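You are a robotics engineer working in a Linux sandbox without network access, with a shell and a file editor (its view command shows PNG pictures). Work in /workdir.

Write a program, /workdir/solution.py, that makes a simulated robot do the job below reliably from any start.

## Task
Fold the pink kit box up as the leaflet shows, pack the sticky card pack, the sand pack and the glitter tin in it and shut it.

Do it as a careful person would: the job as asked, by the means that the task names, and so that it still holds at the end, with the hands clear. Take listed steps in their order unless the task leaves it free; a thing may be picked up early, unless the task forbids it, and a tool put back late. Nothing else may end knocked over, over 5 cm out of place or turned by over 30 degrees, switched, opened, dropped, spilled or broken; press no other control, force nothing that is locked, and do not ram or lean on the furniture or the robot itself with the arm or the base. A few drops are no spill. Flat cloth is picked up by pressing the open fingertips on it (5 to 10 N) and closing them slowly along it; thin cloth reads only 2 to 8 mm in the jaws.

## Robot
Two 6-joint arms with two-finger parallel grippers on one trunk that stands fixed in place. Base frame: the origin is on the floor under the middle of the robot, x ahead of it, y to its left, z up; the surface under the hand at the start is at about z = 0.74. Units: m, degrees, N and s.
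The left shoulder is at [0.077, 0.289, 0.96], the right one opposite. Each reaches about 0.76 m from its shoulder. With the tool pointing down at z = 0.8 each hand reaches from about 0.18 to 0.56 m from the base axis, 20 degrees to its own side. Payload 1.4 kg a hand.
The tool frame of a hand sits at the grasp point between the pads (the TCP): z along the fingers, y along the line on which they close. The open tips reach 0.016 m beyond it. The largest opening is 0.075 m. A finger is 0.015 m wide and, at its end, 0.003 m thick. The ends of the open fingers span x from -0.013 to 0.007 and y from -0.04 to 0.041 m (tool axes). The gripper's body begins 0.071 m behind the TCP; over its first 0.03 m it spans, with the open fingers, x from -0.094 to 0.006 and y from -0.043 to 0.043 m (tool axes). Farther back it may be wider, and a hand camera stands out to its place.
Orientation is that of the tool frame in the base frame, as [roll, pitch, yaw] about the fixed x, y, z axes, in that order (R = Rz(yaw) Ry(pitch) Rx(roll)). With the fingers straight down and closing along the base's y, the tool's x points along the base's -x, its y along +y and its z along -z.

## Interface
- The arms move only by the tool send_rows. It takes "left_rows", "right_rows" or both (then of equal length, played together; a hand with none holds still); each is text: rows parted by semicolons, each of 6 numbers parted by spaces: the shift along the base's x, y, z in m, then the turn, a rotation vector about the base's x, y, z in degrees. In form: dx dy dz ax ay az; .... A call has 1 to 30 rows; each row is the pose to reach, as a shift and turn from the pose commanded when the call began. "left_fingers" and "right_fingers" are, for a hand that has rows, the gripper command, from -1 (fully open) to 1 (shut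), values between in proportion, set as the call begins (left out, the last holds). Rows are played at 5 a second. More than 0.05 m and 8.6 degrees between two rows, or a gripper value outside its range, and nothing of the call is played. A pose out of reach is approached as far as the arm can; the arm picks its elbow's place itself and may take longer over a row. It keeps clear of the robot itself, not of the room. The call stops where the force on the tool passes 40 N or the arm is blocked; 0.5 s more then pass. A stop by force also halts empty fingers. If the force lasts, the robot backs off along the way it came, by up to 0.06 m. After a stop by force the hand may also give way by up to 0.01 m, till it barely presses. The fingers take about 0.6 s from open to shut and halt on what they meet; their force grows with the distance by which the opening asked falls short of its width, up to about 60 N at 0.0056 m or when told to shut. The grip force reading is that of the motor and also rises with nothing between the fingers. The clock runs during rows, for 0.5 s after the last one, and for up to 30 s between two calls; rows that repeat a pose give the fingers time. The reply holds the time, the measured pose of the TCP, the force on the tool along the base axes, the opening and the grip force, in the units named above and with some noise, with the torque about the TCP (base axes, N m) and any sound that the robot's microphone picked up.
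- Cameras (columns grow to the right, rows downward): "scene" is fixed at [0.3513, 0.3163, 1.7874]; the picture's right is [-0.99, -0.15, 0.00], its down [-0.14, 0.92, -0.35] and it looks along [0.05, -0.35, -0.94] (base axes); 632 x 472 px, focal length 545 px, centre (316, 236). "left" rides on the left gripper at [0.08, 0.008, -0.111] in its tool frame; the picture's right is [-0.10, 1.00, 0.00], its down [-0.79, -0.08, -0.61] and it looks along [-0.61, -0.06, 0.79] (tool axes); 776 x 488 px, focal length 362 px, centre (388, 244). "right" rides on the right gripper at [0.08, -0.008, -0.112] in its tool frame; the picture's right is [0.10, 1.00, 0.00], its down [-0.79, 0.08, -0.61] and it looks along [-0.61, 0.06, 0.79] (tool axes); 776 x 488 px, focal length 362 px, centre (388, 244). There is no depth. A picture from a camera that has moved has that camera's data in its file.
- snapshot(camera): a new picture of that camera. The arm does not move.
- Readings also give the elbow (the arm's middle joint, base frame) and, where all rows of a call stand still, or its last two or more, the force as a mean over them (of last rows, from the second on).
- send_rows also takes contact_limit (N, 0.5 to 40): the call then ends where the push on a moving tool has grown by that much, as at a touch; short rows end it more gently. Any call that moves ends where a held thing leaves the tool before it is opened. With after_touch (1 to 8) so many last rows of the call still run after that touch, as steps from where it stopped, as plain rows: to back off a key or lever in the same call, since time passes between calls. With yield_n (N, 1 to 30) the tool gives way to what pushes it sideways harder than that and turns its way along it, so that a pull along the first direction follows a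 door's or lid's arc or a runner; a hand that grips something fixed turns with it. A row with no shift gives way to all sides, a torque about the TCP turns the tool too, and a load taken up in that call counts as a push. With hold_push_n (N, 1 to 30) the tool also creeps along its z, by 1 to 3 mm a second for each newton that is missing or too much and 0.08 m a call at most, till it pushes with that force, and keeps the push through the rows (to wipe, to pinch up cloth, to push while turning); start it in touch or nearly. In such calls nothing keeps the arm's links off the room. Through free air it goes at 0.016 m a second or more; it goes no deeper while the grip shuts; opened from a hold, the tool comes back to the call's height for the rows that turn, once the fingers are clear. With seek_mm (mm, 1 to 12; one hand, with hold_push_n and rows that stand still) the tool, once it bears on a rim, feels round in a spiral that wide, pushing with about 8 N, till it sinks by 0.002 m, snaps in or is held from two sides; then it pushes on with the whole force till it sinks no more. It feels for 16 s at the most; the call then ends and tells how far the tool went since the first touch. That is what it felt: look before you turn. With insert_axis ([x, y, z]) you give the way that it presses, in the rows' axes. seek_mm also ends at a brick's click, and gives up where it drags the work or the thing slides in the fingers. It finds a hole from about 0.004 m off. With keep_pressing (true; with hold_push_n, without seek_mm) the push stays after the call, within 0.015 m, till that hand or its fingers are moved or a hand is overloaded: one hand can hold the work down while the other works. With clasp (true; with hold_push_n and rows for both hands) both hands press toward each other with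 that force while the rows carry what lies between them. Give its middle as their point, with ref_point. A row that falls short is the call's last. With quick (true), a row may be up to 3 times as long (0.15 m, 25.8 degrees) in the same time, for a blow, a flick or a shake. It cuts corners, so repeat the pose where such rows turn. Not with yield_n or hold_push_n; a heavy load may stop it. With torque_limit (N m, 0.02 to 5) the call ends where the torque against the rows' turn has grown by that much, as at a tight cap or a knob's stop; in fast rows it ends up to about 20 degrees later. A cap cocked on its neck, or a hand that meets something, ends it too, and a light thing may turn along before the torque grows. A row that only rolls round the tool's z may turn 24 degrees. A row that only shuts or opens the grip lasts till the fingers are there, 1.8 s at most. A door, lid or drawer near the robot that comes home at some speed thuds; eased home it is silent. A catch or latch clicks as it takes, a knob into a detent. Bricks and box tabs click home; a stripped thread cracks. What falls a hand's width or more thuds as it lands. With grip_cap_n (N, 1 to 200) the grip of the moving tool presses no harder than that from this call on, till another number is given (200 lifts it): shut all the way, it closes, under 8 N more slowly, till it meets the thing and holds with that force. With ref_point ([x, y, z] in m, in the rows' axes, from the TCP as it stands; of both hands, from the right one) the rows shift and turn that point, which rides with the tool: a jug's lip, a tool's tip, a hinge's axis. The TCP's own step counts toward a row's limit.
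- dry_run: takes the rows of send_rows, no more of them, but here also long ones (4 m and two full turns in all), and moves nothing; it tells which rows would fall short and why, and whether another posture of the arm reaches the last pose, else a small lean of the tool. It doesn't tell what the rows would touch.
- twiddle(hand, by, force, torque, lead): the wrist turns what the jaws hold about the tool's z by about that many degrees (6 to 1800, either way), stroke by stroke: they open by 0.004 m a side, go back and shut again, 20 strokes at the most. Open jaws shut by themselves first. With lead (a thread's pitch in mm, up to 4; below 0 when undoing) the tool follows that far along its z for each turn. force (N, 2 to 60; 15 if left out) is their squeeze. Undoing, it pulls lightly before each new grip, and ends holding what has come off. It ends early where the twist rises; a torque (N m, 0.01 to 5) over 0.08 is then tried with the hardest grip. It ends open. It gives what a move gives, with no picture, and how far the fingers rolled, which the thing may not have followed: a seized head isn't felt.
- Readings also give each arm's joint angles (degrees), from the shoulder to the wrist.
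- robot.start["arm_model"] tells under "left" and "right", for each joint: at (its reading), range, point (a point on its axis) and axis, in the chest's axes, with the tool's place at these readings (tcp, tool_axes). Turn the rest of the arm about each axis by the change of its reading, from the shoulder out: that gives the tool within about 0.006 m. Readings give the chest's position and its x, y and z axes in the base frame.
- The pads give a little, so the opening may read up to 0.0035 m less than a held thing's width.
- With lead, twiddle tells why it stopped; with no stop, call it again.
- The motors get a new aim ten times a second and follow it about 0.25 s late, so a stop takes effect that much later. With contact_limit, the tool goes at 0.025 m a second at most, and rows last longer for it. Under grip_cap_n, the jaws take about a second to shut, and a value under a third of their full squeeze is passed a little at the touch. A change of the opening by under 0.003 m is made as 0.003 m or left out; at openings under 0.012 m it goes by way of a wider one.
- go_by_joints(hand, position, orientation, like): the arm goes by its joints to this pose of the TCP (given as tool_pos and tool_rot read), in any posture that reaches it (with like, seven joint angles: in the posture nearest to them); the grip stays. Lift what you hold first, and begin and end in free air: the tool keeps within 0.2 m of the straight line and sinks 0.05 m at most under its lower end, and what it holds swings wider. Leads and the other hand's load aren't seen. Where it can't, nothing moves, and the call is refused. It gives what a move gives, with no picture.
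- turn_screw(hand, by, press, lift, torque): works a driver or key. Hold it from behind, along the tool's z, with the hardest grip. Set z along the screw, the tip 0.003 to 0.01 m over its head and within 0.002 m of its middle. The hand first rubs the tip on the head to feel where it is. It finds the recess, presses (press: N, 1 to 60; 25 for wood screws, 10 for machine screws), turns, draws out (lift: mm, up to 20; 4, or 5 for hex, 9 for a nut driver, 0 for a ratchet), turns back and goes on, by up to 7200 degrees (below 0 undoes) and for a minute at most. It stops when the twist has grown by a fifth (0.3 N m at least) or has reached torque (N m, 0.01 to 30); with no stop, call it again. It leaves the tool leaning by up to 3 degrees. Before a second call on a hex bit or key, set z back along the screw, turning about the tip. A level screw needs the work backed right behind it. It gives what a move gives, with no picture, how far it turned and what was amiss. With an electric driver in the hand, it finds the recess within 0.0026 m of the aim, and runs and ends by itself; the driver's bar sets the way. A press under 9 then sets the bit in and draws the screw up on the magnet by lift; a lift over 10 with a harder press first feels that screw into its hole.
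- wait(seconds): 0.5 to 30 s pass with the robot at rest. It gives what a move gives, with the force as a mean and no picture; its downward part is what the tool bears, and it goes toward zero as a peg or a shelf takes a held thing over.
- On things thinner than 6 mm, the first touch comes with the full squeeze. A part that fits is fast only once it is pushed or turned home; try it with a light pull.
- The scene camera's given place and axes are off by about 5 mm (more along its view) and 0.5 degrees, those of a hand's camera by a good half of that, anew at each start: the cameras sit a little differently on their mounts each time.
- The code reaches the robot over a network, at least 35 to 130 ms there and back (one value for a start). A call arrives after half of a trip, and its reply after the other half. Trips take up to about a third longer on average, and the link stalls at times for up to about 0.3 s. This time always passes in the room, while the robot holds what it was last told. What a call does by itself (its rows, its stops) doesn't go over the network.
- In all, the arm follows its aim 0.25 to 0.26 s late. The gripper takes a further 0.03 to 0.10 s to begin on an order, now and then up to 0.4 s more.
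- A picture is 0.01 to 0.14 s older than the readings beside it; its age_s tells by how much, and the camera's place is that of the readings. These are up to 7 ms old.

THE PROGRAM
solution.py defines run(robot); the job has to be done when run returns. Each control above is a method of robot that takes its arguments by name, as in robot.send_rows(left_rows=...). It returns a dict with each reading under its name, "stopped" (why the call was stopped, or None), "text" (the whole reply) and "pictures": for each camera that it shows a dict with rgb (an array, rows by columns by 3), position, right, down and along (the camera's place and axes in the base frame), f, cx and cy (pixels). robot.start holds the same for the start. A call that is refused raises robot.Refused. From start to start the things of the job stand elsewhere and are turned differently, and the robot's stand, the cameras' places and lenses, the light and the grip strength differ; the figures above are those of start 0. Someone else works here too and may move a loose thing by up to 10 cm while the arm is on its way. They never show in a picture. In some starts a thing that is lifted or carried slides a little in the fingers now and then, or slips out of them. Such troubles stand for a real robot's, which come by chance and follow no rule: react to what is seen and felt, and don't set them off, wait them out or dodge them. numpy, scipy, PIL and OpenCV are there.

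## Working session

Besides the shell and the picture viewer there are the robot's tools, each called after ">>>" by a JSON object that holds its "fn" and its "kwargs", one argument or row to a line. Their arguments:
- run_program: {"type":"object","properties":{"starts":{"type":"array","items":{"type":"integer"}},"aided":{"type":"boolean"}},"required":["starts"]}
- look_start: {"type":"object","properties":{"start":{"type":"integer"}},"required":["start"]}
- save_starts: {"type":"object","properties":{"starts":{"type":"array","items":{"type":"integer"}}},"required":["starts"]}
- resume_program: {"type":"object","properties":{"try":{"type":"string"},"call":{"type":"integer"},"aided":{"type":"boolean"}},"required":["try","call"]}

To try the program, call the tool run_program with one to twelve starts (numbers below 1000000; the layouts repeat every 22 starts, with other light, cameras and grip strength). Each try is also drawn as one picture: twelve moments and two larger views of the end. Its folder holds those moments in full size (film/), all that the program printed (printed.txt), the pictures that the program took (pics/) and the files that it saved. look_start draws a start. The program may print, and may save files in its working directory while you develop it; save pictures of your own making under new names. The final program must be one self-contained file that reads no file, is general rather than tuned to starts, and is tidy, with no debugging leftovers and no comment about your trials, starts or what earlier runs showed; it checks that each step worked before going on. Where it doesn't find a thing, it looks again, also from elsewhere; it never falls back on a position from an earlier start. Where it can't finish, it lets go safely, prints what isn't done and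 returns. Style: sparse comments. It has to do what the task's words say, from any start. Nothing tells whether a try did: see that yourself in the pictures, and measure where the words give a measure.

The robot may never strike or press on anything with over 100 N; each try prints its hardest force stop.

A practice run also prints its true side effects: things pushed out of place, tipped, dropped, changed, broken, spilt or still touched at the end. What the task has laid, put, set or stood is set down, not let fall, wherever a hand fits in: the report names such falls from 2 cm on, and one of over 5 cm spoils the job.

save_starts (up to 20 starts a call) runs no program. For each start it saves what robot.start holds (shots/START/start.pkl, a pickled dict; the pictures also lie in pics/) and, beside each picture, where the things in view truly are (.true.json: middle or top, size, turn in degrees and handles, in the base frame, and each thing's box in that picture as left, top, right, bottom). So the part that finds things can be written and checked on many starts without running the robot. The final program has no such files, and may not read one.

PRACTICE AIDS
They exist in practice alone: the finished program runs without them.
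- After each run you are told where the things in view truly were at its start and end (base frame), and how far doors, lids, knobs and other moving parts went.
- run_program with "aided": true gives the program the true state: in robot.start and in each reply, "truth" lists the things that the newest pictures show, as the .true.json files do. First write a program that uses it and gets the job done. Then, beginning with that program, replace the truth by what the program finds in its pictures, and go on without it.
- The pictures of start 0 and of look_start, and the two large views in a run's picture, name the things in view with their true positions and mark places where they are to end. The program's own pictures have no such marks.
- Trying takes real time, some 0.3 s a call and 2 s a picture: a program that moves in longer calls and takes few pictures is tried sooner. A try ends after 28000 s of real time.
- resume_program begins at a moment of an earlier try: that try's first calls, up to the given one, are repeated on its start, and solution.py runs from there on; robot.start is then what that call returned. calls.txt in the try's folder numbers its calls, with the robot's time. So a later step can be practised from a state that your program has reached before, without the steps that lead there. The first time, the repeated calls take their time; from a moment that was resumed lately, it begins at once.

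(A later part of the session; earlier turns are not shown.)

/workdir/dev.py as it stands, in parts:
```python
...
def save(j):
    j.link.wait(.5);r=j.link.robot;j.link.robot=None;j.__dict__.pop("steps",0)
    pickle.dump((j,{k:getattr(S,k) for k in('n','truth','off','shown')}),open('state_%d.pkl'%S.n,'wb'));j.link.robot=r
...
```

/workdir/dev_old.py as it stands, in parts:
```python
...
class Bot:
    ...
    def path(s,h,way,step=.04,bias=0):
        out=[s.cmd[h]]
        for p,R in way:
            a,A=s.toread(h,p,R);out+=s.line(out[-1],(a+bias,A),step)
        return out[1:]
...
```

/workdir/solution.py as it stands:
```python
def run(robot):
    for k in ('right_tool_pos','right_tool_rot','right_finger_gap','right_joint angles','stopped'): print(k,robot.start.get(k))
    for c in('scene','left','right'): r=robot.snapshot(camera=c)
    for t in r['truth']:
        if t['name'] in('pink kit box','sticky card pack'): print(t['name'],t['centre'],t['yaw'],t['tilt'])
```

```bash
cd /workdir && cat src/b_box.py; cat tmp/rt.py; cat r.sh x.sh o.sh; cat dev.py
```

```text
# The blank, in mm: x across, y from the front wall to the lid, z from the middle of the card.
CARD = 2.4
BLANK_MIDDLE = np.array([0, 56., 0])
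NAME, END = {-1: 'left ', 1: 'right '}, {-1: 'front ', 1: 'back '}


def mirrored(half):
    return half + [(-x, y) for x, y in half[::-1]]


def blank():
    """For each panel: its parent, a point on its crease, the way that it extends, and its outline."""
    panels = {
        'base': (None, (0, 0), (0, 1), mirrored([(76.5, -69), (76.5, 69)])),
        'front wall': ('base', (0, -69), (0, -1), mirrored([(77.5, -114), (77.5, -69)])),
        'wall top': ('front wall', (0, -114), (0, -1), mirrored([(73.5, -121), (73.5, -114)])),
        'inner wall': ('wall top', (0, -121), (0, -1),
                       mirrored([(22, -163.4), (25, -166.4), (57, -166.4), (60, -163.4), (70.6, -163.4), (73.5, -121)])),
        'back wall': ('base', (0, 69), (0, 1), mirrored([(76.5, 69), (76.5, 114)])),
        'lid': ('back wall', (0, 114), (0, 1), mirrored([(72.2, 114), (72.2, 242)])),
        'lid flap': ('lid', (0, 242), (0, 1), mirrored([(66.8, 242), (55.4, 277.8)]))}
    for s, name in NAME.items():
        for panel, parent, crease, way, outline in (
                ('side', 'base', (76.5, 0), (1, 0), [(76.5, -66), (121.1, -66), (121.1, 66), (76.5, 66)]),
                ('front ear', name + 'side', (100, -66), (0, -1),
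                 [(79.5, -66), (79.5, -124.1), (109.2, -124.1), (119.3, -103.8), (119.3, -66)]),
                ('back ear', name + 'side', (100, 66), (0, 1),
                 [(119.3, 66), (119.3, 97.8), (109.2, 117.6), (79.5, 117.6), (79.5, 66)]),
                ('lid wing', 'lid', (72.2, 178), (1, 0),
                 [(72.2, 119), (78, 120.6), (85.8, 125.3), (93.8, 134.1), (101.7, 146.2), (108.7, 160.3),
                  (108.7, 220.3), (72.2, 234.5)])):
            panels[name + panel] = (parent, (s * crease[0], crease[1]), (s * way[0], way[1]),
                                    [(s * x, y) for x, y in outline[::s]])
    return {name: (parent, np.r_[crease, 0.], np.r_[way, 0.], np.c_[outline, np.zeros(len(outline))])
            for name, (parent, crease, way, outline) in panels.items()}


PANELS = blank()
INDEX = {name: k for k, name in enumerate(PANELS)}
CREASES = list(PANELS)[1:]


def lineage(panel):
    return [] if panel is None else lineage(PANELS[panel][0]) + [panel]


def bounds():
    """Each panel's convex hull, as lines."""
    lines = np.tile([0, 0, -1e3], (len(PANELS), 10, 1))
    for k, (_, _, _, outline) in enumerate(PANELS.values()):
        corners = cv2.convexHull(outline[:, :2].astype('f4'))[:, 0]
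        out = unit((np.roll(corners, -1, 0) - corners)[:, ::-1] * [1, -1])
        lines[k, :len(out)] = np.c_[out, -dot(out, corners)]
    return lines


def rim_points():
    """Points along the panels' rims: the panel, the point, the way out, and whether the card is cut there."""
    rows = []
    for name, (_, _, _, outline) in PANELS.items():
        creases = [panel[1:3] for other, panel in PANELS.items() if panel[0] and name in (other, panel[0])]
        for a, b in zip(outline, np.roll(outline, -1, 0)):
            number = int((norm(b - a) - 2) / 5)
            for p in a + (b - a) * (np.arange(number)[:, None] + .5) / max(number, 1):
                cut = all(abs(dot(p - crease, way)) > .1 for crease, way in creases)
                rows.append((INDEX[name], p / 1000, np.cross(unit(b - a), UP), cut))
    return [np.array(column) for column in zip(*rows)]


BOUNDS = bounds()
RIM_PANEL, RIM_POINT, RIM_OUT, RIM_CUT = rim_points()
MOVES = np.array([[crease in lineage(panel) for crease in CREASES] for panel in PANELS])


class Box:
    """The pose of the box and the angles of its creases."""

    def __init__(self, centre, R, angles=None):
        self.centre, self.R = np.array(centre, float), R
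        self.angles = dict(dict.fromkeys(CREASES, 0.), **(angles or {}))

    @staticmethod
    def lying(x, y, yaw, angles=None):
        return Box([x, y, TABLE + CARD / 2000], rot_z(yaw), angles)

    def yaw(self):
        return atan2(self.R[1, 0], self.R[0, 0])

    def lie(self):
        return (*self.centre[:2], self.yaw())

    def level(self):
        return Box.lying(*self.lie(), self.angles)

    def bent(self, angles):
        return Box(self.centre, self.R, dict(self.angles, **angles))

    def tipped(self, panel, angle):
        """The box turned up about the crease of a panel that stays where it is."""
        crease, way = PANELS[panel][1:3]
        R = self.R @ turn(np.cross(UP, way) * angle)
        return Box(self.centre + (self.R - R) @ crease / 1000, R, self.angles).bent({panel: self.angles[panel] + angle})

    def folded(self, panel, p, R):
        crease, way = PANELS[panel][1:3]
        axes = R @ turn(np.array([way[1], -way[0], 0]) * self.angles[panel])
        return p + (R - axes) @ crease / 1000, axes

    def place(self, panel):
        return (self.centre, self.R) if panel == 'base' else self.folded(panel, *self.place(PANELS[panel][0]))

    def places(self):
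        places = {'base': (self.centre, self.R)}
        for panel in CREASES:
            places[panel] = self.folded(panel, *places[PANELS[panel][0]])
        return [np.array(column) for column in zip(*places.values())]

    def at(self, point, panel='base'):
        p, R = self.place(panel)
        return p + np.asarray(point, float) @ R.T / 1000

    def local(self, p):
        return (p - self.centre) @ self.R * 1000

    def outlines(self):
        return [p + panel[3] @ R.T / 1000 for p, R, panel in zip(*self.places(), PANELS.values())]

    def aim(self, point, axes, panel='base', force=ZERO, tip=TIP):
        return Aim(self.at(point, panel), self.place(panel)[1] @ axes, self.R @ np.array(force, float), tip)

    def distance(self, points):
        p, R = self.places()
        local = (points - p[:, None]) @ R * 1000
        beside = np.max(local[..., :2] @ BOUNDS[..., :2].transpose(0, 2, 1) + BOUNDS[:, None, :, 2], -1)
        return np.min(np.hypot(beside.clip(0), local[..., 2]), 0) / 1000

    def hit(self, origin, rays):
        """How far along each ray it meets each panel."""
        p, R = self.places()
        start, way = (origin - p)[:, None] @ R, rays @ R
        t = -start[..., 2] / (way[..., 2] + 1e-12)
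        at = (start + t[..., None] * way)[..., :2] * 1000
        inside = np.max(at @ BOUNDS[..., :2].transpose(0, 2, 1) + BOUNDS[:, None, :, 2], -1) < 0
        return np.where(inside & (t > 0), t, np.inf)
import sys;sys.path.insert(0,'/workdir')
from mock import *
A={**LOCKED,'left back ear':90,'right back ear':90,'back wall':24,'left lid wing':87,'right lid wing':87,'lid flap':69}
j=Job(Rb(107));j.box=Box.lying(.41,-.018,180,A);j.items={CARDS:(.377,-.455,-102,TABLE),SAND:(.38,.387,114,TABLE),TIN:(.489,.387,0,TABLE)}
x,y,yaw=SLOTS[CARDS]
arm,grasp,tilt,goal,route=j.transfer_plan(CARDS,[(0,(*j.box.at((x,y,0))[:2],j.box.yaw()+yaw,TABLE+CARD/1000))])
print(arm.hand,grasp,tilt,goal)
for r in route:
    aim=holding(r,*grasp);q,p=arm.posed(aim,52);d=j.box.distance(p)-RADII
    print(r*[1000,1000,1,1000],q.round(),'%.0f ball %d'%(d.min()*1000,d.argmin()),'item %.0f'%(j.box.distance(item_balls(CARDS,r)).min()*1000-9))
#!/bin/bash
# r.sh run call [stop] [verbose] : write the dev stub
cd /workdir; python3 build.py
if [ "$1" = "-" ]; then R=None; else R="('$1',$2)"; fi
cat > solution.py <<X
import sys
sys.path.insert(0,'/workdir')
import dev
dev.S.verbose=${4:-False}
def run(robot): dev.main(robot,resume=$R,stop='${3:-none}')
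X
#!/bin/bash
# x.sh module run call [verbose]: stub that runs an experiment
cd /workdir; python3 build.py
cat > solution.py <<Y
import sys
sys.path.insert(0,'/workdir');sys.path.insert(0,'/workdir/tmp')
import dev,$1
dev.S.verbose=${4:-False}
def run(robot): dev.main(robot,resume=('$2',$3),then=$1.then)
Y
#!/bin/bash
# o.sh run-prefix [from-pattern] [width]
R=$(ls -d /workdir/runs/${1}* | tail -1); echo $R; sed -n "/${2:-.}/,\$p" $R/out.txt | cut -c1-${3:-220}; grep -A30 Traceback $R/printed.txt | tail -6
import sys,pickle,time,traceback,os,importlib
sys.path.insert(0,'/workdir')
import kit
from kit import *
np.set_printoptions(precision=1,suppress=True,linewidth=250)
class S: quiet=False;tries=[];verbose=False;fails=0;most=4;n=0;truth={};shown={};job=None;off=np.zeros(3);out=None;t=0;pics=[];finds=0;stop=None;last=None
def log(*a): print(*a,file=S.out,flush=True)
def short(n): return ''.join(w[0] for w in n.split())
def I(v): return '['+' '.join('%d'%round(x) for x in v)+']'
def caller():
    return '>'.join('%s:%d'%(f.name,f.lineno) if k==0 else f.name for k,f in enumerate([f for f in traceback.extract_stack()[::-1] if f.filename.endswith('kit.py') and f.name not in('play','move','follow','together','heard','attempt','work','run','wait')][:2]))
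def changes():
    s=''
    for n,t in S.truth.items():
        if 'now' in t: v=np.array([t['now']]);tol=2
        elif n=='pink kit box' or n in ITEMS: v=np.r_[np.array(t['centre'])*1000,t['yaw'],t['tilt']];tol=2.5
        else: continue
        if n not in S.shown or abs(wrap(v-S.shown[n])).max()>=tol:
            if n in S.shown or len(v)>1 or abs(v[0])>2: s+=' %s=%s'%(short(n) if n!='pink kit box' else 'BOX','%d'%round(v[0]) if len(v)==1 else I(v))
            S.shown[n]=v
    return s
class Tap:
    def __init__(s,r): s.r=r;s.Refused=r.Refused;s.start=r.start
    def __getattr__(s,name):
        def call(**kw):
            r=getattr(s.r,name)(**kw);S.n+=1
            if r.get('truth'):
                S.fresh={t['name'].replace('pink kit box ',''):t for t in r['truth']};S.truth.update(S.fresh)
            if name=='snapshot': S.pic=r['pictures'][kw['camera']];return r
            S.t=r['time'];S.last=(name,[h for h in SIDE if h+'_rows' in kw],r);return r
        return call
def heard(self,reply,f=Link.heard):
    f(self,reply);name,hands,r=S.last;j=S.job;who=caller();ch=changes();s=''
    for a in j.arms:
        if a.hand in hands and j.box:
            s+=' %s e%s F%s g%.1f'%(a.hand[0].upper(),I(j.box.R.T@(a.where()-a.aim.p)*1000),I(j.box.R.T@a.force()),a.gap())
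            if norm(a.where()-a.aim.p)>.012: s+=' q%s miss%s'%(I(a.joints()),a.joints()-a.wanted)
    if hands and (d:=apart(j.left.body(),j.right.body()))<.004: s+=' APART %.0f'%(d*1000)
    x=(' STOP '+r['stopped'].replace('; the commanded pose is now the measured one','').replace('stopped in ','')[:80] if r.get('stopped') else '')+(' HEARD %s'%r['heard'] if r.get('heard') else '')+''.join(' SHORT '+l for l in r['text'].split('\n') if 'short by' in l)
    big=any(a.hand in hands and j.box and (norm(a.where()-a.aim.p)>.008 and not who.startswith('go:') or norm(a.force()-a.aim.force)>17) for a in j.arms)
    if x and S.quiet: log("#%d"%S.n,who+x)
    if S.quiet: return
    if ch or x or big or S.verbose and not who.startswith(('go:','settle')): log('#%d'%S.n,who+s+ch+x)
Link.heard=heard
def view(self,arm=None,f=Sight.view):
    v=f(self,arm);v.n=S.n;v.robot=np.vstack([a.body() for a in self.arms]);v.meta={k:x for k,x in S.pic.items() if k!='rgb'};return v
Sight.view=view
def pack_view(v): return dict(n=v.n,cam=v.arm.hand if v.arm else 'scene',given=v.given,robot=v.robot,balance=v.balance,meta=v.meta,q=v.q,shake=v.shake)
def err(box):
    t=S.truth.get('pink kit box')
    if not t: return ''
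    return 'err%s %.0f'%(I(box.R.T@(box.centre-t['centre']-S.off)*[1000,1000,0])[:-3]+']',wrap(box.yaw()-t['yaw']))+''.join(' %s%+.0f'%(short(n),box.angles[n]-t['now']) for n,t in S.fresh.items() if n in box.angles and 'now' in t and abs(box.angles[n]-t['now'])>4)
def find(self,guess,views,otherwise,fast,moved,f=Sight.find):
    t0=time.time();pv=[pack_view(v) for v in views];box=f(guess,views,otherwise,fast,moved);changed=set().union(*otherwise)
    pickle.dump(dict(guess=guess,views=pv,otherwise=list(otherwise),fast=set(fast),moved=moved,truth=dict(S.truth),fresh=list(getattr(S,'fresh',[])),off=S.off,box=box),open('find_%d.pkl'%S.n,'wb'))
    if box is None: log('#%d LOOK FAILED'%S.n,caller());return box
    log('#%d look'%S.n,''.join(p['cam'][0] for p in pv),'%.2f'%share(box,views),'moved%s %.1f'%(I(guess.local(box.centre)[:2]),wrap(box.yaw()-guess.yaw())),err(box),*['%s=%.0f'%(short(n),box.angles[n]) for n in changed if not S.truth],'%.1fs'%(time.time()-t0) if time.time()-t0>2 else '',changes());return box
Sight.find=find
def learn(self,v,f=Sight.learn):
    pv=pack_view(v);g=self.camera(v.arm,v.q,self.state);b=self.blank(self.state);ok=f(self,v)
    pickle.dump(dict(guess=b,views=[pv],truth=dict(S.truth)),open('learn_%d.pkl'%S.n,'wb'))
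    log('#%d learn'%S.n,pv['cam'],ok,'%.2f'%share(b,[v]),(v.position-g[0])*1000,turn_of(v.axes@g[1].T),changes());return ok
Sight.learn=learn
def spot(self,name,v,centre,reach,f=Job.spot):
    ok=f(self,name,v,centre,reach);t=S.truth.get(name)
    pickle.dump(dict(name=name,views=[pack_view(v)],centre=centre,reach=reach,box=self.box,truth=dict(S.truth),off=S.off),open('spot_%d.pkl'%S.n,'wb'))
    log('#%d spot'%S.n,short(name),v.arm and v.arm.hand,*([I(np.array(self.items[name])*[1000,1000,1,1000])]+(['err',I((np.array(self.items[name][:2])-t['centre'][:2]-S.off[:2])*1000),'%.0f'%(wrap(2*(self.items[name][2]-t['yaw']))/2)] if t else []) if ok else ['NONE']),changes());return ok
Job.spot=spot
class Halt(Exception): pass
def save(j):
    j.link.wait(.5);r=j.link.robot;j.link.robot=None;j.__dict__.pop("steps",0)
    pickle.dump((j,{k:getattr(S,k) for k in('n','truth','off','shown')}),open('state_%d.pkl'%S.n,'wb'));j.link.robot=r
def attempt(self,step):
    save(self);log('=== #%d %s  t=%.0f real=%.0f'%(S.n,step.__name__,S.t,time.time()-S.t0),I([*self.box.centre[:2]*1000,self.box.yaw()]))
    if step.__name__==S.stop or S.fails>=S.most or S.tries.count(step.__name__)>=dict(fold_front=5,fold_ears=6,fold_sides=9,clear_table=10,pack=10,fold_wings=4,shut=6,press_lid=5).get(step.__name__,2): raise Halt
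    S.tries.append(step.__name__)
    def logged():
        try: step()
        except Exception as e:
            log('!!! FAILED',type(e).__name__*(not isinstance(e,Failed)),e,'>'.join('%s:%d'%(f.name,f.lineno) for f in traceback.extract_tb(e.__traceback__)[1:]));S.fails+=1;raise
    S.attempt(self,logged)
S.attempt=Job.attempt;Job.attempt=attempt
def W(j):
    s=j.steps()
    try: j.work(s)
    except Failed as e: log('STOPPED',e)
    return [x[0] for x in s]
def main(robot,resume=None,stop=None,then=None):
    S.out=open('out.txt','w');S.t0=time.time();S.stop=stop;tap=Tap(robot)
    try:
        if resume:
            import glob
            j,d=pickle.load(open(glob.glob('/workdir/runs/%s*/state_%d.pkl'%resume)[0],'rb'));j.link.robot=tap;S.job=j
            for k,v in d.items(): setattr(S,k,v)
            m=re.search(r'=== #%d (\w+)'%resume[1],open(glob.glob('/workdir/runs/%s*/out.txt'%resume[0])[0]).read())
            if m: Job.steps=lambda s,f=Job.steps:f(s)[[x[1].__name__ for x in f(s)].index(m.group(1)):]
            j.link.last=robot.start;j.sight.__dict__.setdefault('evidence',Counter({None:200}));j.__dict__.setdefault('blocking',[]);j.__dict__.setdefault('pressed',False);j.__dict__.setdefault("seen",set(j.items));j.missed=j.missed if isinstance(j.missed,list) else [];j.__dict__.setdefault('fast',set());j.link.arms=j.arms;j.link.__dict__.setdefault('far',FAR);[a.__dict__.setdefault('adrift',False) for a in j.arms]
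        else:
            j=S.job=Job(tap);j.survey();t=S.truth.get('pink kit box')
            if t: S.off=(j.box.centre-t['centre'])*[1,1,0];log('gauge',S.off*1000,j.box.yaw()-t['yaw'])
            for a in j.arms: log(a.hand,a.error[:14],a.error[20:])
        log('LEFT',then(j) if then else W(j))
    except Halt: log('halted')
    except Exception: log(traceback.format_exc())
    log('END t=%.0f real=%.0f calls=%d'%(S.t,time.time()-S.t0,S.n),' '.join('%s=%.0f'%(short(n),t['now']) for n,t in S.truth.items() if 'now' in t))
def front(tag=''):
    t=S.truth;a=S.job.left
    log('   ',tag,*['%s=%.1f'%(short(n),t[n]['now']) for n in('front wall','wall top','inner wall','left front ear','right front ear')],'grip %.0f'%S.job.link.last['left_gripper_force'])
```

```bash
cd /workdir && R=runs/101_start107; ls $R | head -30; ls $R/pics | wc -l; sed -n '570,592p' $R/calls.txt | cut -c1-2600; cat mock.py
```

```text
calls.txt
film
film.png
pics
printed.txt
solution.py
1006
570 811.6 s snapshot
571 816.5 s send_rows
572 817.3 s send_rows
573 818.0 s send_rows
574 818.1 s snapshot
575 819.6 s send_rows
576 820.5 s send_rows
577 821.3 s send_rows
578 822.5 s send_rows
579 824.8 s send_rows
580 826.0 s send_rows
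581 832.6 s send_rows
582 834.9 s send_rows
583 835.7 s send_rows
584 836.4 s send_rows
585 837.5 s send_rows
586 838.3 s send_rows
587 839.1 s send_rows
588 840.2 s send_rows
589 841.4 s send_rows
590 842.4 s send_rows
591 846.6 s send_rows
592 846.7 s snapshot
import sys,pickle,time,traceback,json
sys.path.insert(0,'/workdir')
from kit import *
import kit
np.set_printoptions(precision=2,suppress=True,linewidth=250)
class Rb:
    Refused=KeyError
    def __init__(s,k): s.start=pickle.load(open('/workdir/shots/%d/start.pkl'%(k%22),'rb'))
calls=[0,0];import os;NOISE=int(os.environ.get('NOISE',0))
def play(self,paths,grips=None,holding=False,**o):
    for a,p in paths.items():
        a.command=p[-1]
        if (grips or {}).get(a) is not None: a.g=grips[a]
    calls[0]+=1;calls[1]+=max(map(len,paths.values()))
Link.play=play;Link.wait=lambda s,t:None
Arm.joints=lambda s:getattr(s,'wanted',None) if hasattr(s,'wanted') else np.delete(s.link.last[s.hand+'_joint angles'],2)
Arm.force=lambda s:ZERO;Arm.gap=lambda s:getattr(s,'g',75)
Job.tabs_home=lambda s:s.angle('inner wall')>60;Job.seat_tabs=lambda s:True
Bench.look=lambda s,*a,**k:None;Bench.pinch=lambda s,*a:None
def land(s,arm,aim): arm.move(aim);return aim
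Bench.land=land;Sight.view=lambda s,arm=None:type('V',(),{'arm':arm})
def spot(s,name,v,c,r): s.items[name]=s.real[name];s.seen.add(name);s.link.far=max(FAR,*[p[0]+.06 for p in s.items.values()]);return True
Job.spot=spot
CUR=[None];kit.search_item=lambda v,name,c,r,hidden=0:tuple(CUR[0].real[name][:3])
def transfer(s,name,*a,f=Job.transfer): s.notes.append('%s:%s%s'%(name[:2],a[0].hand[0],a[1]));f(s,name,*a);s.real[name]=s.items[name]
Job.transfer=transfer
def draw(s,name,f=Job.draw): f(s,name);s.real[name]=s.items[name];s.notes.append('draw')
Job.draw=draw
def lever(s,g,*a,f=Job.lever): s.notes.append('lever(%s %d %d %d)'%(g.arm.hand[0],g.s,g.camera,g.lean));x=s.box;w=g.arm.where;g.arm.where=lambda:g.arm.aim.p+x.R[:,0]*g.s*.008*(norm(g.arm.aim.force)<1);f(s,g,*a);del g.arm.where
Job.lever=lever
def carry(s,g,goals,f=Job.carry): f(s,g,goals);s.notes.append('%s%d(%.0f %.0f %.0f)%d'%(g.arm.hand[0],g.s,*s.box.centre[:2]*100,s.box.yaw(),len(goals)-1))
Job.carry=carry
def drag(s,*a,f=Job.drag): f(s,*a);s.notes.append('DRAG(%.0f %.0f %.0f)'%(*s.box.centre[:2]*100,s.box.yaw()))
Job.drag=drag
def attempt(s,step):
    t=time.time()
    try:
        step();s.inspect()
        if NOISE:
            r=s.random;x,y,a=s.box.lie();A=dict(s.box.angles)
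            for c in('left side','right side'):
                if 10<A[c]<60 and not getattr(s,'nz',{}).get(c)==A[c]: A[c]+=r.uniform(-3,2);s.nz={**getattr(s,'nz',{}),c:A[c]}
            if step.__name__!='clear_table': s.box=Box.lying(x+r.normal()*.005,y+r.normal()*.005,a+r.normal()*1.5,A)
    except Failed as e:
        s.notes.append('\n  FAIL %s %s'%(e,'>'.join('%s:%d'%(f.name,f.lineno) for f in traceback.extract_tb(e.__traceback__)[1:] if f.filename.endswith('kit.py'))));s.let_go();s.fails+=1
        if s.fails>2: raise
    if time.time()-t>8: s.notes.append('%s %.0fs'%(step.__name__,time.time()-t))
Job.attempt=attempt
def layout(k):
    T={t['name']:t for t in json.load(open('/workdir/shots/%d/pics/000_scene.true.json'%k))['things']}
    for c in('left','right'): T.update({t['name']:t for t in json.load(open('/workdir/shots/%d/pics/000_%s.true.json'%(k,c)))['things']})
    D={SAND:(.4,.3,0),CARDS:(.4,-.3,0),TIN:(.5,.3,0)}
    return (*T['pink kit box']['centre'][:2],T['pink kit box']['yaw']),{n:(*T[n]['centre'][:2],T[n]['yaw'],TABLE) if n in T else (*D[n],TABLE) for n in ITEMS}
def trial(k,box=None,upto=None):
    j=CUR[0]=Job(Rb(k));b,j.real=layout(k%22);j.box=Box.lying(*(box or b));j.notes=[];j.fails=0;j.random=np.random.default_rng(NOISE+k);t=time.time();calls[:]=0,0
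    if upto: st=j.steps();j.steps=lambda:st[upto[0]:upto[1]]
    try:
        for a in j.arms: j.go(a,j.aside(a))
        st2=j.steps();j.work(st2);left=[]
    except Failed as e: left='gave up %s'%e
    print(k,np.array(box or b),left,calls,'%.0fs'%(time.time()-t),*j.notes,flush=True)
if __name__=='__main__':
    for k in eval(sys.argv[1]): trial(k,upto=eval(sys.argv[2]) if len(sys.argv)>2 else None)
```

```bash
cd /workdir && R=runs/101_start107; ls $R/pics | grep -E '^(56[5-9]|57|58|59[0-5])' | tr '\n' ' '; cat $R/printed.txt | head -30; ls runs | tail -16
```

```text
565_right.json 565_right.png 567_left.json 567_left.png 582_scene.json 582_scene.png 583_left.json 583_left.png 584_right.json 584_right.png 586_left.json 586_left.png 593_right.json 593_right.png 594_left.json 594_left.png Trouble: the sticky card pack isn't seen
Trouble: the sticky card pack isn't seen
Trouble: the sticky card pack isn't seen
Trouble: the sticky card pack isn't seen
Trouble: the sticky card pack isn't seen
Trouble: the sticky card pack isn't seen
Trouble: the sticky card pack isn't seen
Trouble: the sticky card pack isn't seen
Trouble: the sticky card pack isn't seen
Trouble: the sticky card pack isn't seen
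Trouble: the sticky card pack isn't seen
Trouble: the sticky card pack isn't seen
Trouble: the sticky card pack isn't seen
Stopped: the step doesn't succeed
Not done: pack the items, shut the lid, press the lid home
098_start76
099_start76
100_start76
101_start100
101_start101
101_start102
101_start103
101_start104
101_start105
101_start106
101_start107
101_start108
101_start109
101_start110
101_start111
102_start107
```

```bash
cd /workdir && R=runs/101_start107; sed -n '540,600p' $R/calls.txt | grep snap | tr '\n' ';'; echo; cat $R/pics/565_right.json; echo; ls $R/pics | grep png | sed -n '60,110p' | tr '\n' ' '; ls runs/102_start107 runs/102_start107/pics; cat runs/102_start107/printed.txt | head -30 | cut -c1-600
```

```text
541 767.9 s snapshot;548 777.1 s snapshot;549 777.2 s snapshot;564 805.8 s snapshot;565 805.9 s snapshot;566 806.0 s snapshot;570 811.6 s snapshot;574 818.1 s snapshot;592 846.7 s snapshot;593 846.8 s snapshot;594 846.9 s snapshot;596 852.0 s snapshot;
{"position": [0.3075, -0.4189, 1.0169], "right": [-0.9837, 0.1781, -0.0259], "down": [0.0614, 0.4672, 0.882], "along": [0.1692, 0.866, -0.4705], "f": 362.1, "cx": 388.0, "cy": 244.0, "age_s": 0.023}
1138_left.png 1142_left.png 1147_right.png 1151_right.png 1155_right.png 1160_left.png 1164_left.png 1168_left.png 1173_right.png 1177_right.png 117_scene.png 1181_right.png 1185_right.png 118_left.png 1190_left.png 1194_left.png 1198_left.png 119_right.png 1203_right.png 1207_right.png 1211_right.png 1213_scene.png 1214_left.png 1215_right.png 1219_left.png 1222_scene.png 1225_scene.png 1230_left.png 1234_left.png 1238_left.png 123_left.png 1242_left.png 1246_left.png 1250_left.png 1255_right.png 1259_right.png 1263_right.png 1268_left.png 126_scene.png 1272_left.png 1276_left.png 127_left.png 1281_right.png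 1285_right.png 1289_right.png 128_right.png 1294_right.png 1299_left.png 1303_left.png 1307_left.png 1312_right.png runs/102_start107:
calls.txt
film
film.png
pics
printed.txt
solution.py

runs/102_start107/pics:
636_scene.json
636_scene.png
637_left.json
637_left.png
638_right.json
638_right.png
right_tool_pos [0.3632, -0.0672, 0.8197]
right_tool_rot [180.0, 10.7, -147.7]
right_finger_gap 0.0513
right_joint angles [37.4, 31.8, 0.0, 100.5, 37.1, 91.0, 5.0]
stopped None
pink kit box [0.517, 0.125, 0.741] 165.0 0
sticky card pack [0.362, -0.065, 0.811] -149.0 0
```

```bash
cd /workdir && cat > tmp/pm.py <<'E'
import sys,glob,os,re
from PIL import Image
def pics(run):
    R=glob.glob('/workdir/runs/%s*'%run)[0]
    P=sorted(glob.glob(R+'/pics/*.png'),key=lambda p:int(os.path.basename(p).split('_')[0]))
    C=[l.split() for l in open(R+'/calls.txt') if 'snapshot' in l]
    P=P[len(P)-len(C):]
    return {int(c[0]):p for c,p in zip(C,P)}
if __name__=='__main__':
    m=pics(sys.argv[1]);ns=[n for n in m if int(sys.argv[2])<=n<=int(sys.argv[3])]
    ims=[Image.open(m[n]).convert('RGB').resize((620,420)) for n in ns]
    W=Image.new('RGB',(620*3,420*((len(ims)+2)//3)))
    for k,i in enumerate(ims): W.paste(i,(620*(k%3),420*(k//3)))
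    W.save('/workdir/tmp/pm.png');print([(n,os.path.basename(m[n])) for n in ns])
E
python3 tmp/pm.py 101_start107 564 596
```

```text
[(564, '610_scene.png'), (565, '611_left.png'), (566, '612_right.png'), (570, '616_right.png'), (574, '620_right.png'), (592, '638_scene.png'), (593, '639_left.png'), (594, '640_right.png'), (596, '642_left.png')]
```

View /workdir/tmp/pm.png

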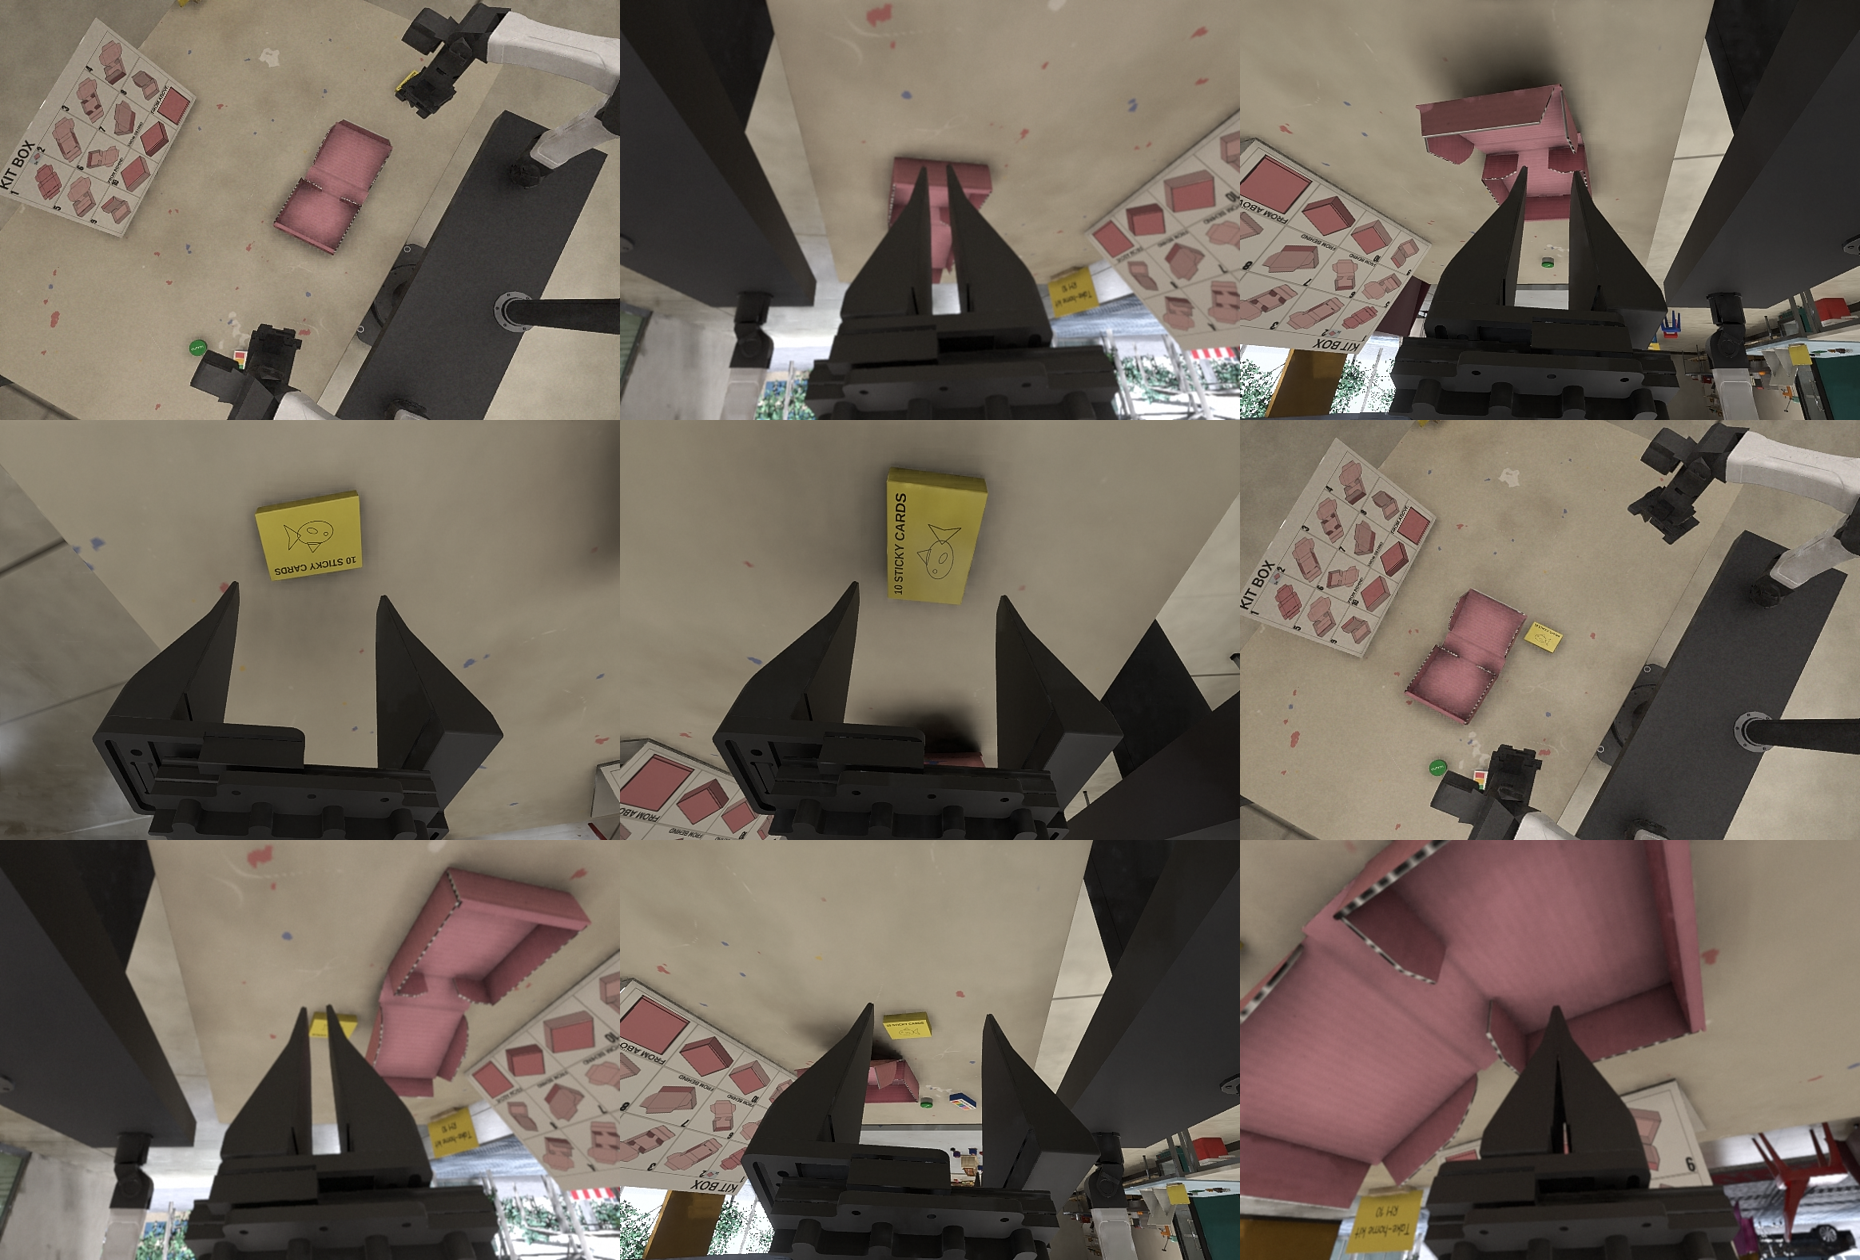

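```bash
cd /workdir && sed -n 1,215p src/g_fold.py
```

```text
# How the front wall may stand after a try: locked, sprung back from that, or only raised.
FRONT_WALLS = [dict(zip(('front wall', 'wall top', 'inner wall'), angles))
               for angles in ((89, 80, 99), (52, 52, 60), (52, 50, 44), (52, 40, 10), (58, 4, 4))]
LOCKED = {**FRONT_WALLS[0], **{name + panel: 89 for name in NAME.values() for panel in ('side', 'front ear')}}
SPINS = (0, -25, 25, -45, 45, -65, 65)
LEANS = [(0, 0), *product((18, 36), (0, -45, 45, -90, 90))]


def best(options):
    return max(options, key=lambda option: option[0], default=(-np.inf, None))


def ranked(options):
    return sorted(options, key=lambda option: -option[0])


def offset(place, goal):
    """How far a place is from another; up to 1 it is there."""
    return max(np.hypot(place[0] - goal[0], place[1] - goal[1]) / .018, abs(wrap(place[2] - goal[2])) / 5)


@cache
def strain(grip, place, act, angle=84):
    """What an act of a grip costs with the box at a place; more the nearer the arm is to its limits."""
    box = Box.lying(*place, {name + 'side': angle if angle > 30 else 45 for name in NAME.values()})
    poses = {'take': lambda: grip.approach(box) + [grip.pose(box)] + grip.scoop(box) * (angle <= 30),
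             'carry': lambda: [grip.pose(box).lifted(10)],
             'release': lambda: [grip.pose(box).back(55)],
             'fold': lambda: [grip.pose(box, 153), grip.pose(box, 120)]}[act]()
    ease = grip.arm.ease(poses, 30 if act in ('take', 'release') else 5, least=0) - (2 if act == 'fold' else 0)
    return np.inf if ease <= 0 else max(0, 10 - ease) ** 2 / 10 + 3 * max(0, 4 - ease) ** 2


class Carrier(Bench):
    """Takes the box by a wall and turns it to where the hands can work on it."""

    def angle(self, crease):
        return self.box.angles[crease]

    def corners(self):
        return self.box.local(np.vstack(self.box.outlines())) / 1000

    def open_sides(self):
        return tuple(s for s in NAME if self.angle(NAME[s] + 'side') < 68)

    def grips(self):
        if self.angle('inner wall') > 60:
            return [Grip(arm, 0, camera, lean) for arm, camera, lean in product(self.arms, (1, -1), (8, 24))]
        return [Grip(arm, s, camera, lean) for arm, s, camera, lean in product(self.arms, NAME, (1, -1), (0, 10, 27, 39))
                if lean < 30 or s not in self.open_sides()]

    @staticmethod
    def dragging(arm, points, rolls=(0,)):
        """The easiest axes for a fingertip that goes along these points, and their ease."""
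        path = [points[0] + UP * .06, *points, points[-1] + UP * .06]
        leans = [(tilt + abs(roll) / 9, leaning(arm.hand, points[len(points) // 2], tilt, azimuth, roll))
                 for (tilt, azimuth), roll in product([*LEANS, (50, 0), (18, 180), (36, 180)], rolls)]
        return best((min(arm.ease([Aim(at, axes) for at in path], 0, least=0), 12) - tilt / 12, axes) for tilt, axes in leans)

    def drag_plan(self, gain, spins):
        """The way that the box slides, and the fingertips that press on it: each with its arm, its spot and its axes."""
        middle, yaw, found = self.box.at(BLANK_MIDDLE), self.box.yaw(), (-np.inf, None)
        spots = sorted([(0, -90 if self.angle('front wall') < 10 else -30, 1.2), (0, 210, 1.2)],
                       key=lambda spot: -self.box.at(spot)[1])
        for spin, x, y in product(spins, (.4, .43, .46), (-.08, -.02, .03)):
            shift = np.array([x, y, middle[2]]) - middle
            boxes = [Box(middle + shift * t - rot_z(yaw + spin * t) @ BLANK_MIDDLE / 1000, rot_z(yaw + spin * t), self.box.angles)
                     for t in np.linspace(0, 1, 11)]
            cost, worth = abs(spin) / 30 + 10 * norm(shift), cache(lambda: gain(boxes[7]))
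            for team in [list(zip(self.arms, spots))] if spin else [[(arm, (0, 0, 1.2))] for arm in self.arms] * bool(norm(shift) > .04):
                eases, leans = zip(*[self.dragging(arm, [box.at(spot) for box in boxes[::2]]) for arm, spot in team])
                ease, fingers = min(eases), [(*member, axes) for member, axes in zip(team, leans)]
                if ease > 0 and spin:
                    ease = min(ease, *(500 * between(*[arm.shapes(Aim(box.at(spot), axes), 0) for arm, spot, axes in fingers]) - 12
                                       for box in boxes[::2]))
                if ease > max(0, found[0] + cost):
                    found = best([found, (min(ease, worth()) - cost, (boxes, fingers))])
        if found[1] is None:
            raise Failed('the hands can\'t slide the box')
        return found[1]

    def drag(self, gain, spins):
        """Slides the box under one fingertip, or turns it under two, to where the gain is greatest."""
        boxes, fingers = self.drag_plan(gain, spins)
        paths = {}
        for arm, spot, axes in fingers:
            self.reach(arm, lambda: Aim(self.box.at(spot), axes).lifted(60), 0)
            start = self.land(arm, Aim(self.box.at(spot), axes))
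            arm.move(start.pressing(9))
            shifts = np.array([box.at(spot) - boxes[0].at(spot) for box in boxes])
            pulls = 5.4 * unit(np.gradient(shifts, axis=0)) - 9 * UP
            paths[arm] = [start.moved(shift, pull) for shift, pull in zip(shifts, pulls)] + [start.moved(shifts[-1])]
        self.link.together(paths, zip(*paths.values()), .012)
        self.box = boxes[7]
        self.link.together(paths, [[arm.aim.lifted(60) for arm in paths]])

    def neighbours(self, goal):
        """Places for the box, each with those that it can go on to; from outside the zone it first goes straight in."""
        corners, start = self.corners(), self.box.lie()
        grid = product(np.arange(.34, .54, .03), np.arange(-.13, .13, .04), range(-180, 180, 15))
        places = {tuple(np.round(zoned(Box.lying(*place), corners).lie(), 2)) for place in grid}
        way = np.array(zoned(self.box, corners).lie()) - start
        entry = [tuple(start + way * t) for t in np.linspace(0, 1, int(norm(way[:2]) / .04 + 1.8))]
        places = np.array([*places, goal, entry[-1]])
        steps = np.hypot(cdist(places[:, :2], places[:, :2]) / .04, wrap(places[:, None, 2] - places[:, 2]) / 15)
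        near = {tuple(place): [(tuple(places[k]), row[k]) for k in np.nonzero(row < 1.5)[0]] for place, row in zip(places, steps)}
        return {**near, **{place: [(then, 1)] for place, then in zip(entry, entry[1:])}}

    def taking(self, grip, place, flat):
        misses = sum(each == grip and offset(at, place) < 2 for each, at in self.missed)
        return 25 * misses + strain(grip, place, 'take', int(np.ceil(self.angle(NAME[grip.s] + 'side'))) if grip.s in flat else 84)

    def strokes(self, goal, held, last):
        """The states by which the box gets to the goal with its sides folded: place, grip and open sides."""
        near, grips, order = self.neighbours(goal), self.grips() + [last] * bool(last), count()
        queue, seen = [(0, 0, 0, [(self.box.lie(), held, self.open_sides())])], set()
        while queue:
            _, _, cost, path = heappop(queue)
            place, grip, flat = state = path[-1]
            if state in seen:
                continue
            seen.add(state)
            if not flat and grip == last and (place == goal or len(path) < 3 and offset(place, goal) < .4):
                return path
            if grip is None:
                moves = [((place, each, flat), 30 + self.taking(each, place, flat)) for each in grips]
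            else:
                moves = [((other, grip, flat), step * (1 + strain(grip, other, 'carry') / 3)) for other, step in near[place] if step]
                moves.append(((place, None, flat), strain(grip, place, 'release')))
                if grip.s in flat:
                    moves.append(((place, grip, tuple(s for s in flat if s != grip.s)), strain(grip, place, 'fold')))
            for state, step in moves:
                if step < np.inf and state not in seen:
                    ahead = abs(wrap(state[0][2] - goal[2])) / 15 + 30 * sum(s != (state[1] or [0, 0])[1] for s in state[2])
                    heappush(queue, (cost + step + ahead, next(order), cost + step, path + [state]))
        return None

    def carry(self, grip, places):
        arm, route = grip.arm, [Box.lying(*place, self.box.angles) for place in places]
        if len(route) > 1:
            lift = 6 if self.angle('back wall') > 20 else 14
            self.box = route[len(route) // 2]
            arm.move(arm.aim.lifted(lift), *[grip.pose(box).lifted(lift) for box in route], step=.025, holding=True)
            self.box = route[-1]
            arm.settle()
            arm.move(grip.pose(self.box))

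    def scoop(self, grip):
        """Bends up a side that lies too low for a deep grip."""
        arm = grip.arm
        self.reach(arm, lambda: grip.scoop(self.box)[0], 26)
        _, before, under = grip.scoop(self.box)
        arm.move(before)
        arm.settle()
        arm.move(under, step=.015)
        arm.move(grip.pose(self.box, 36), grip=0, step=.005)
        self.pinch(arm)
        self.expect({NAME[grip.s] + 'side': 46})
        arm.move(*[grip.pose(self.box, angle).lifted(9) for angle in (50, 75, 100, 75)], grip.pose(self.box, 48).lifted(3), step=.01)
        self.release(arm, 30, 40)

    def take(self, grip, press=0):
        arm = grip.arm
        if grip.s and self.angle(NAME[grip.s] + 'side') <= 30:
            self.scoop(grip)
        self.reach(arm, lambda: grip.approach(self.box)[0], 30)
        _, before, around = grip.approach(self.box)
        arm.move(before)
        arm.move(around, step=.015)
        arm.settle()
        self.pinch(arm, *((1, 5) if grip.s else (5, 12)))
        arm.move(grip.pose(self.box).pressing(press), step=.01)

    def overfold(self, grip):
        grip.arm.move(*[grip.pose(self.box, angle).pressing(3) for angle in np.linspace(88, 151, 8)])
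        self.link.wait(3)
        grip.arm.move(*[grip.pose(self.box, angle) for angle in np.linspace(151, 88, 5)])
        self.expect({NAME[grip.s] + 'side': 84, **{NAME[grip.s] + end + 'ear': -9 for end in END.values()}})

    def stroke(self, goal, last=None):
        """Does what one grip can do towards the goal; tells whether it still holds the box, as the last grip does."""
        path = self.strokes(goal, None, last)
        if path is None:
            return self.drag(lambda box: -min(50, *(self.taking(grip, box.lie(), self.open_sides()) for grip in self.grips())),
                             SPINS if self.angle('back wall') < 16 else (0,))
        grip = path[1][1]
        self.missed.append((grip, self.box.lie()))
        self.take(grip)
        self.missed.pop()
        path = self.strokes(goal, grip, last) or path[1:]
        held = list(takewhile(lambda state: state[1], path))
        for k, (_, states) in enumerate(groupby(held, lambda state: state[2])):
            if k:
                self.overfold(grip)
            self.carry(grip, [state[0] for state in states])
        if len(held) < len(path):
            self.release(grip.arm)
        return len(held) == len(path)

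    def bring(self, goal, last=None, slack=1):
        for _ in range(6):
            if not last and offset(self.box.lie(), goal) <= slack or self.stroke(goal, last):
                return
            self.inspect()
        raise Failed('the box doesn\'t get to its place')

    def hold_at(self, goal, lean, along=0):
        """The left hand takes the front wall and holds the box down at this place."""
        self.bring(goal, Grip(self.left, 0, 1, lean, along))
        self.left.move(self.left.aim.pressing(6))


class Folder(Carrier):
```

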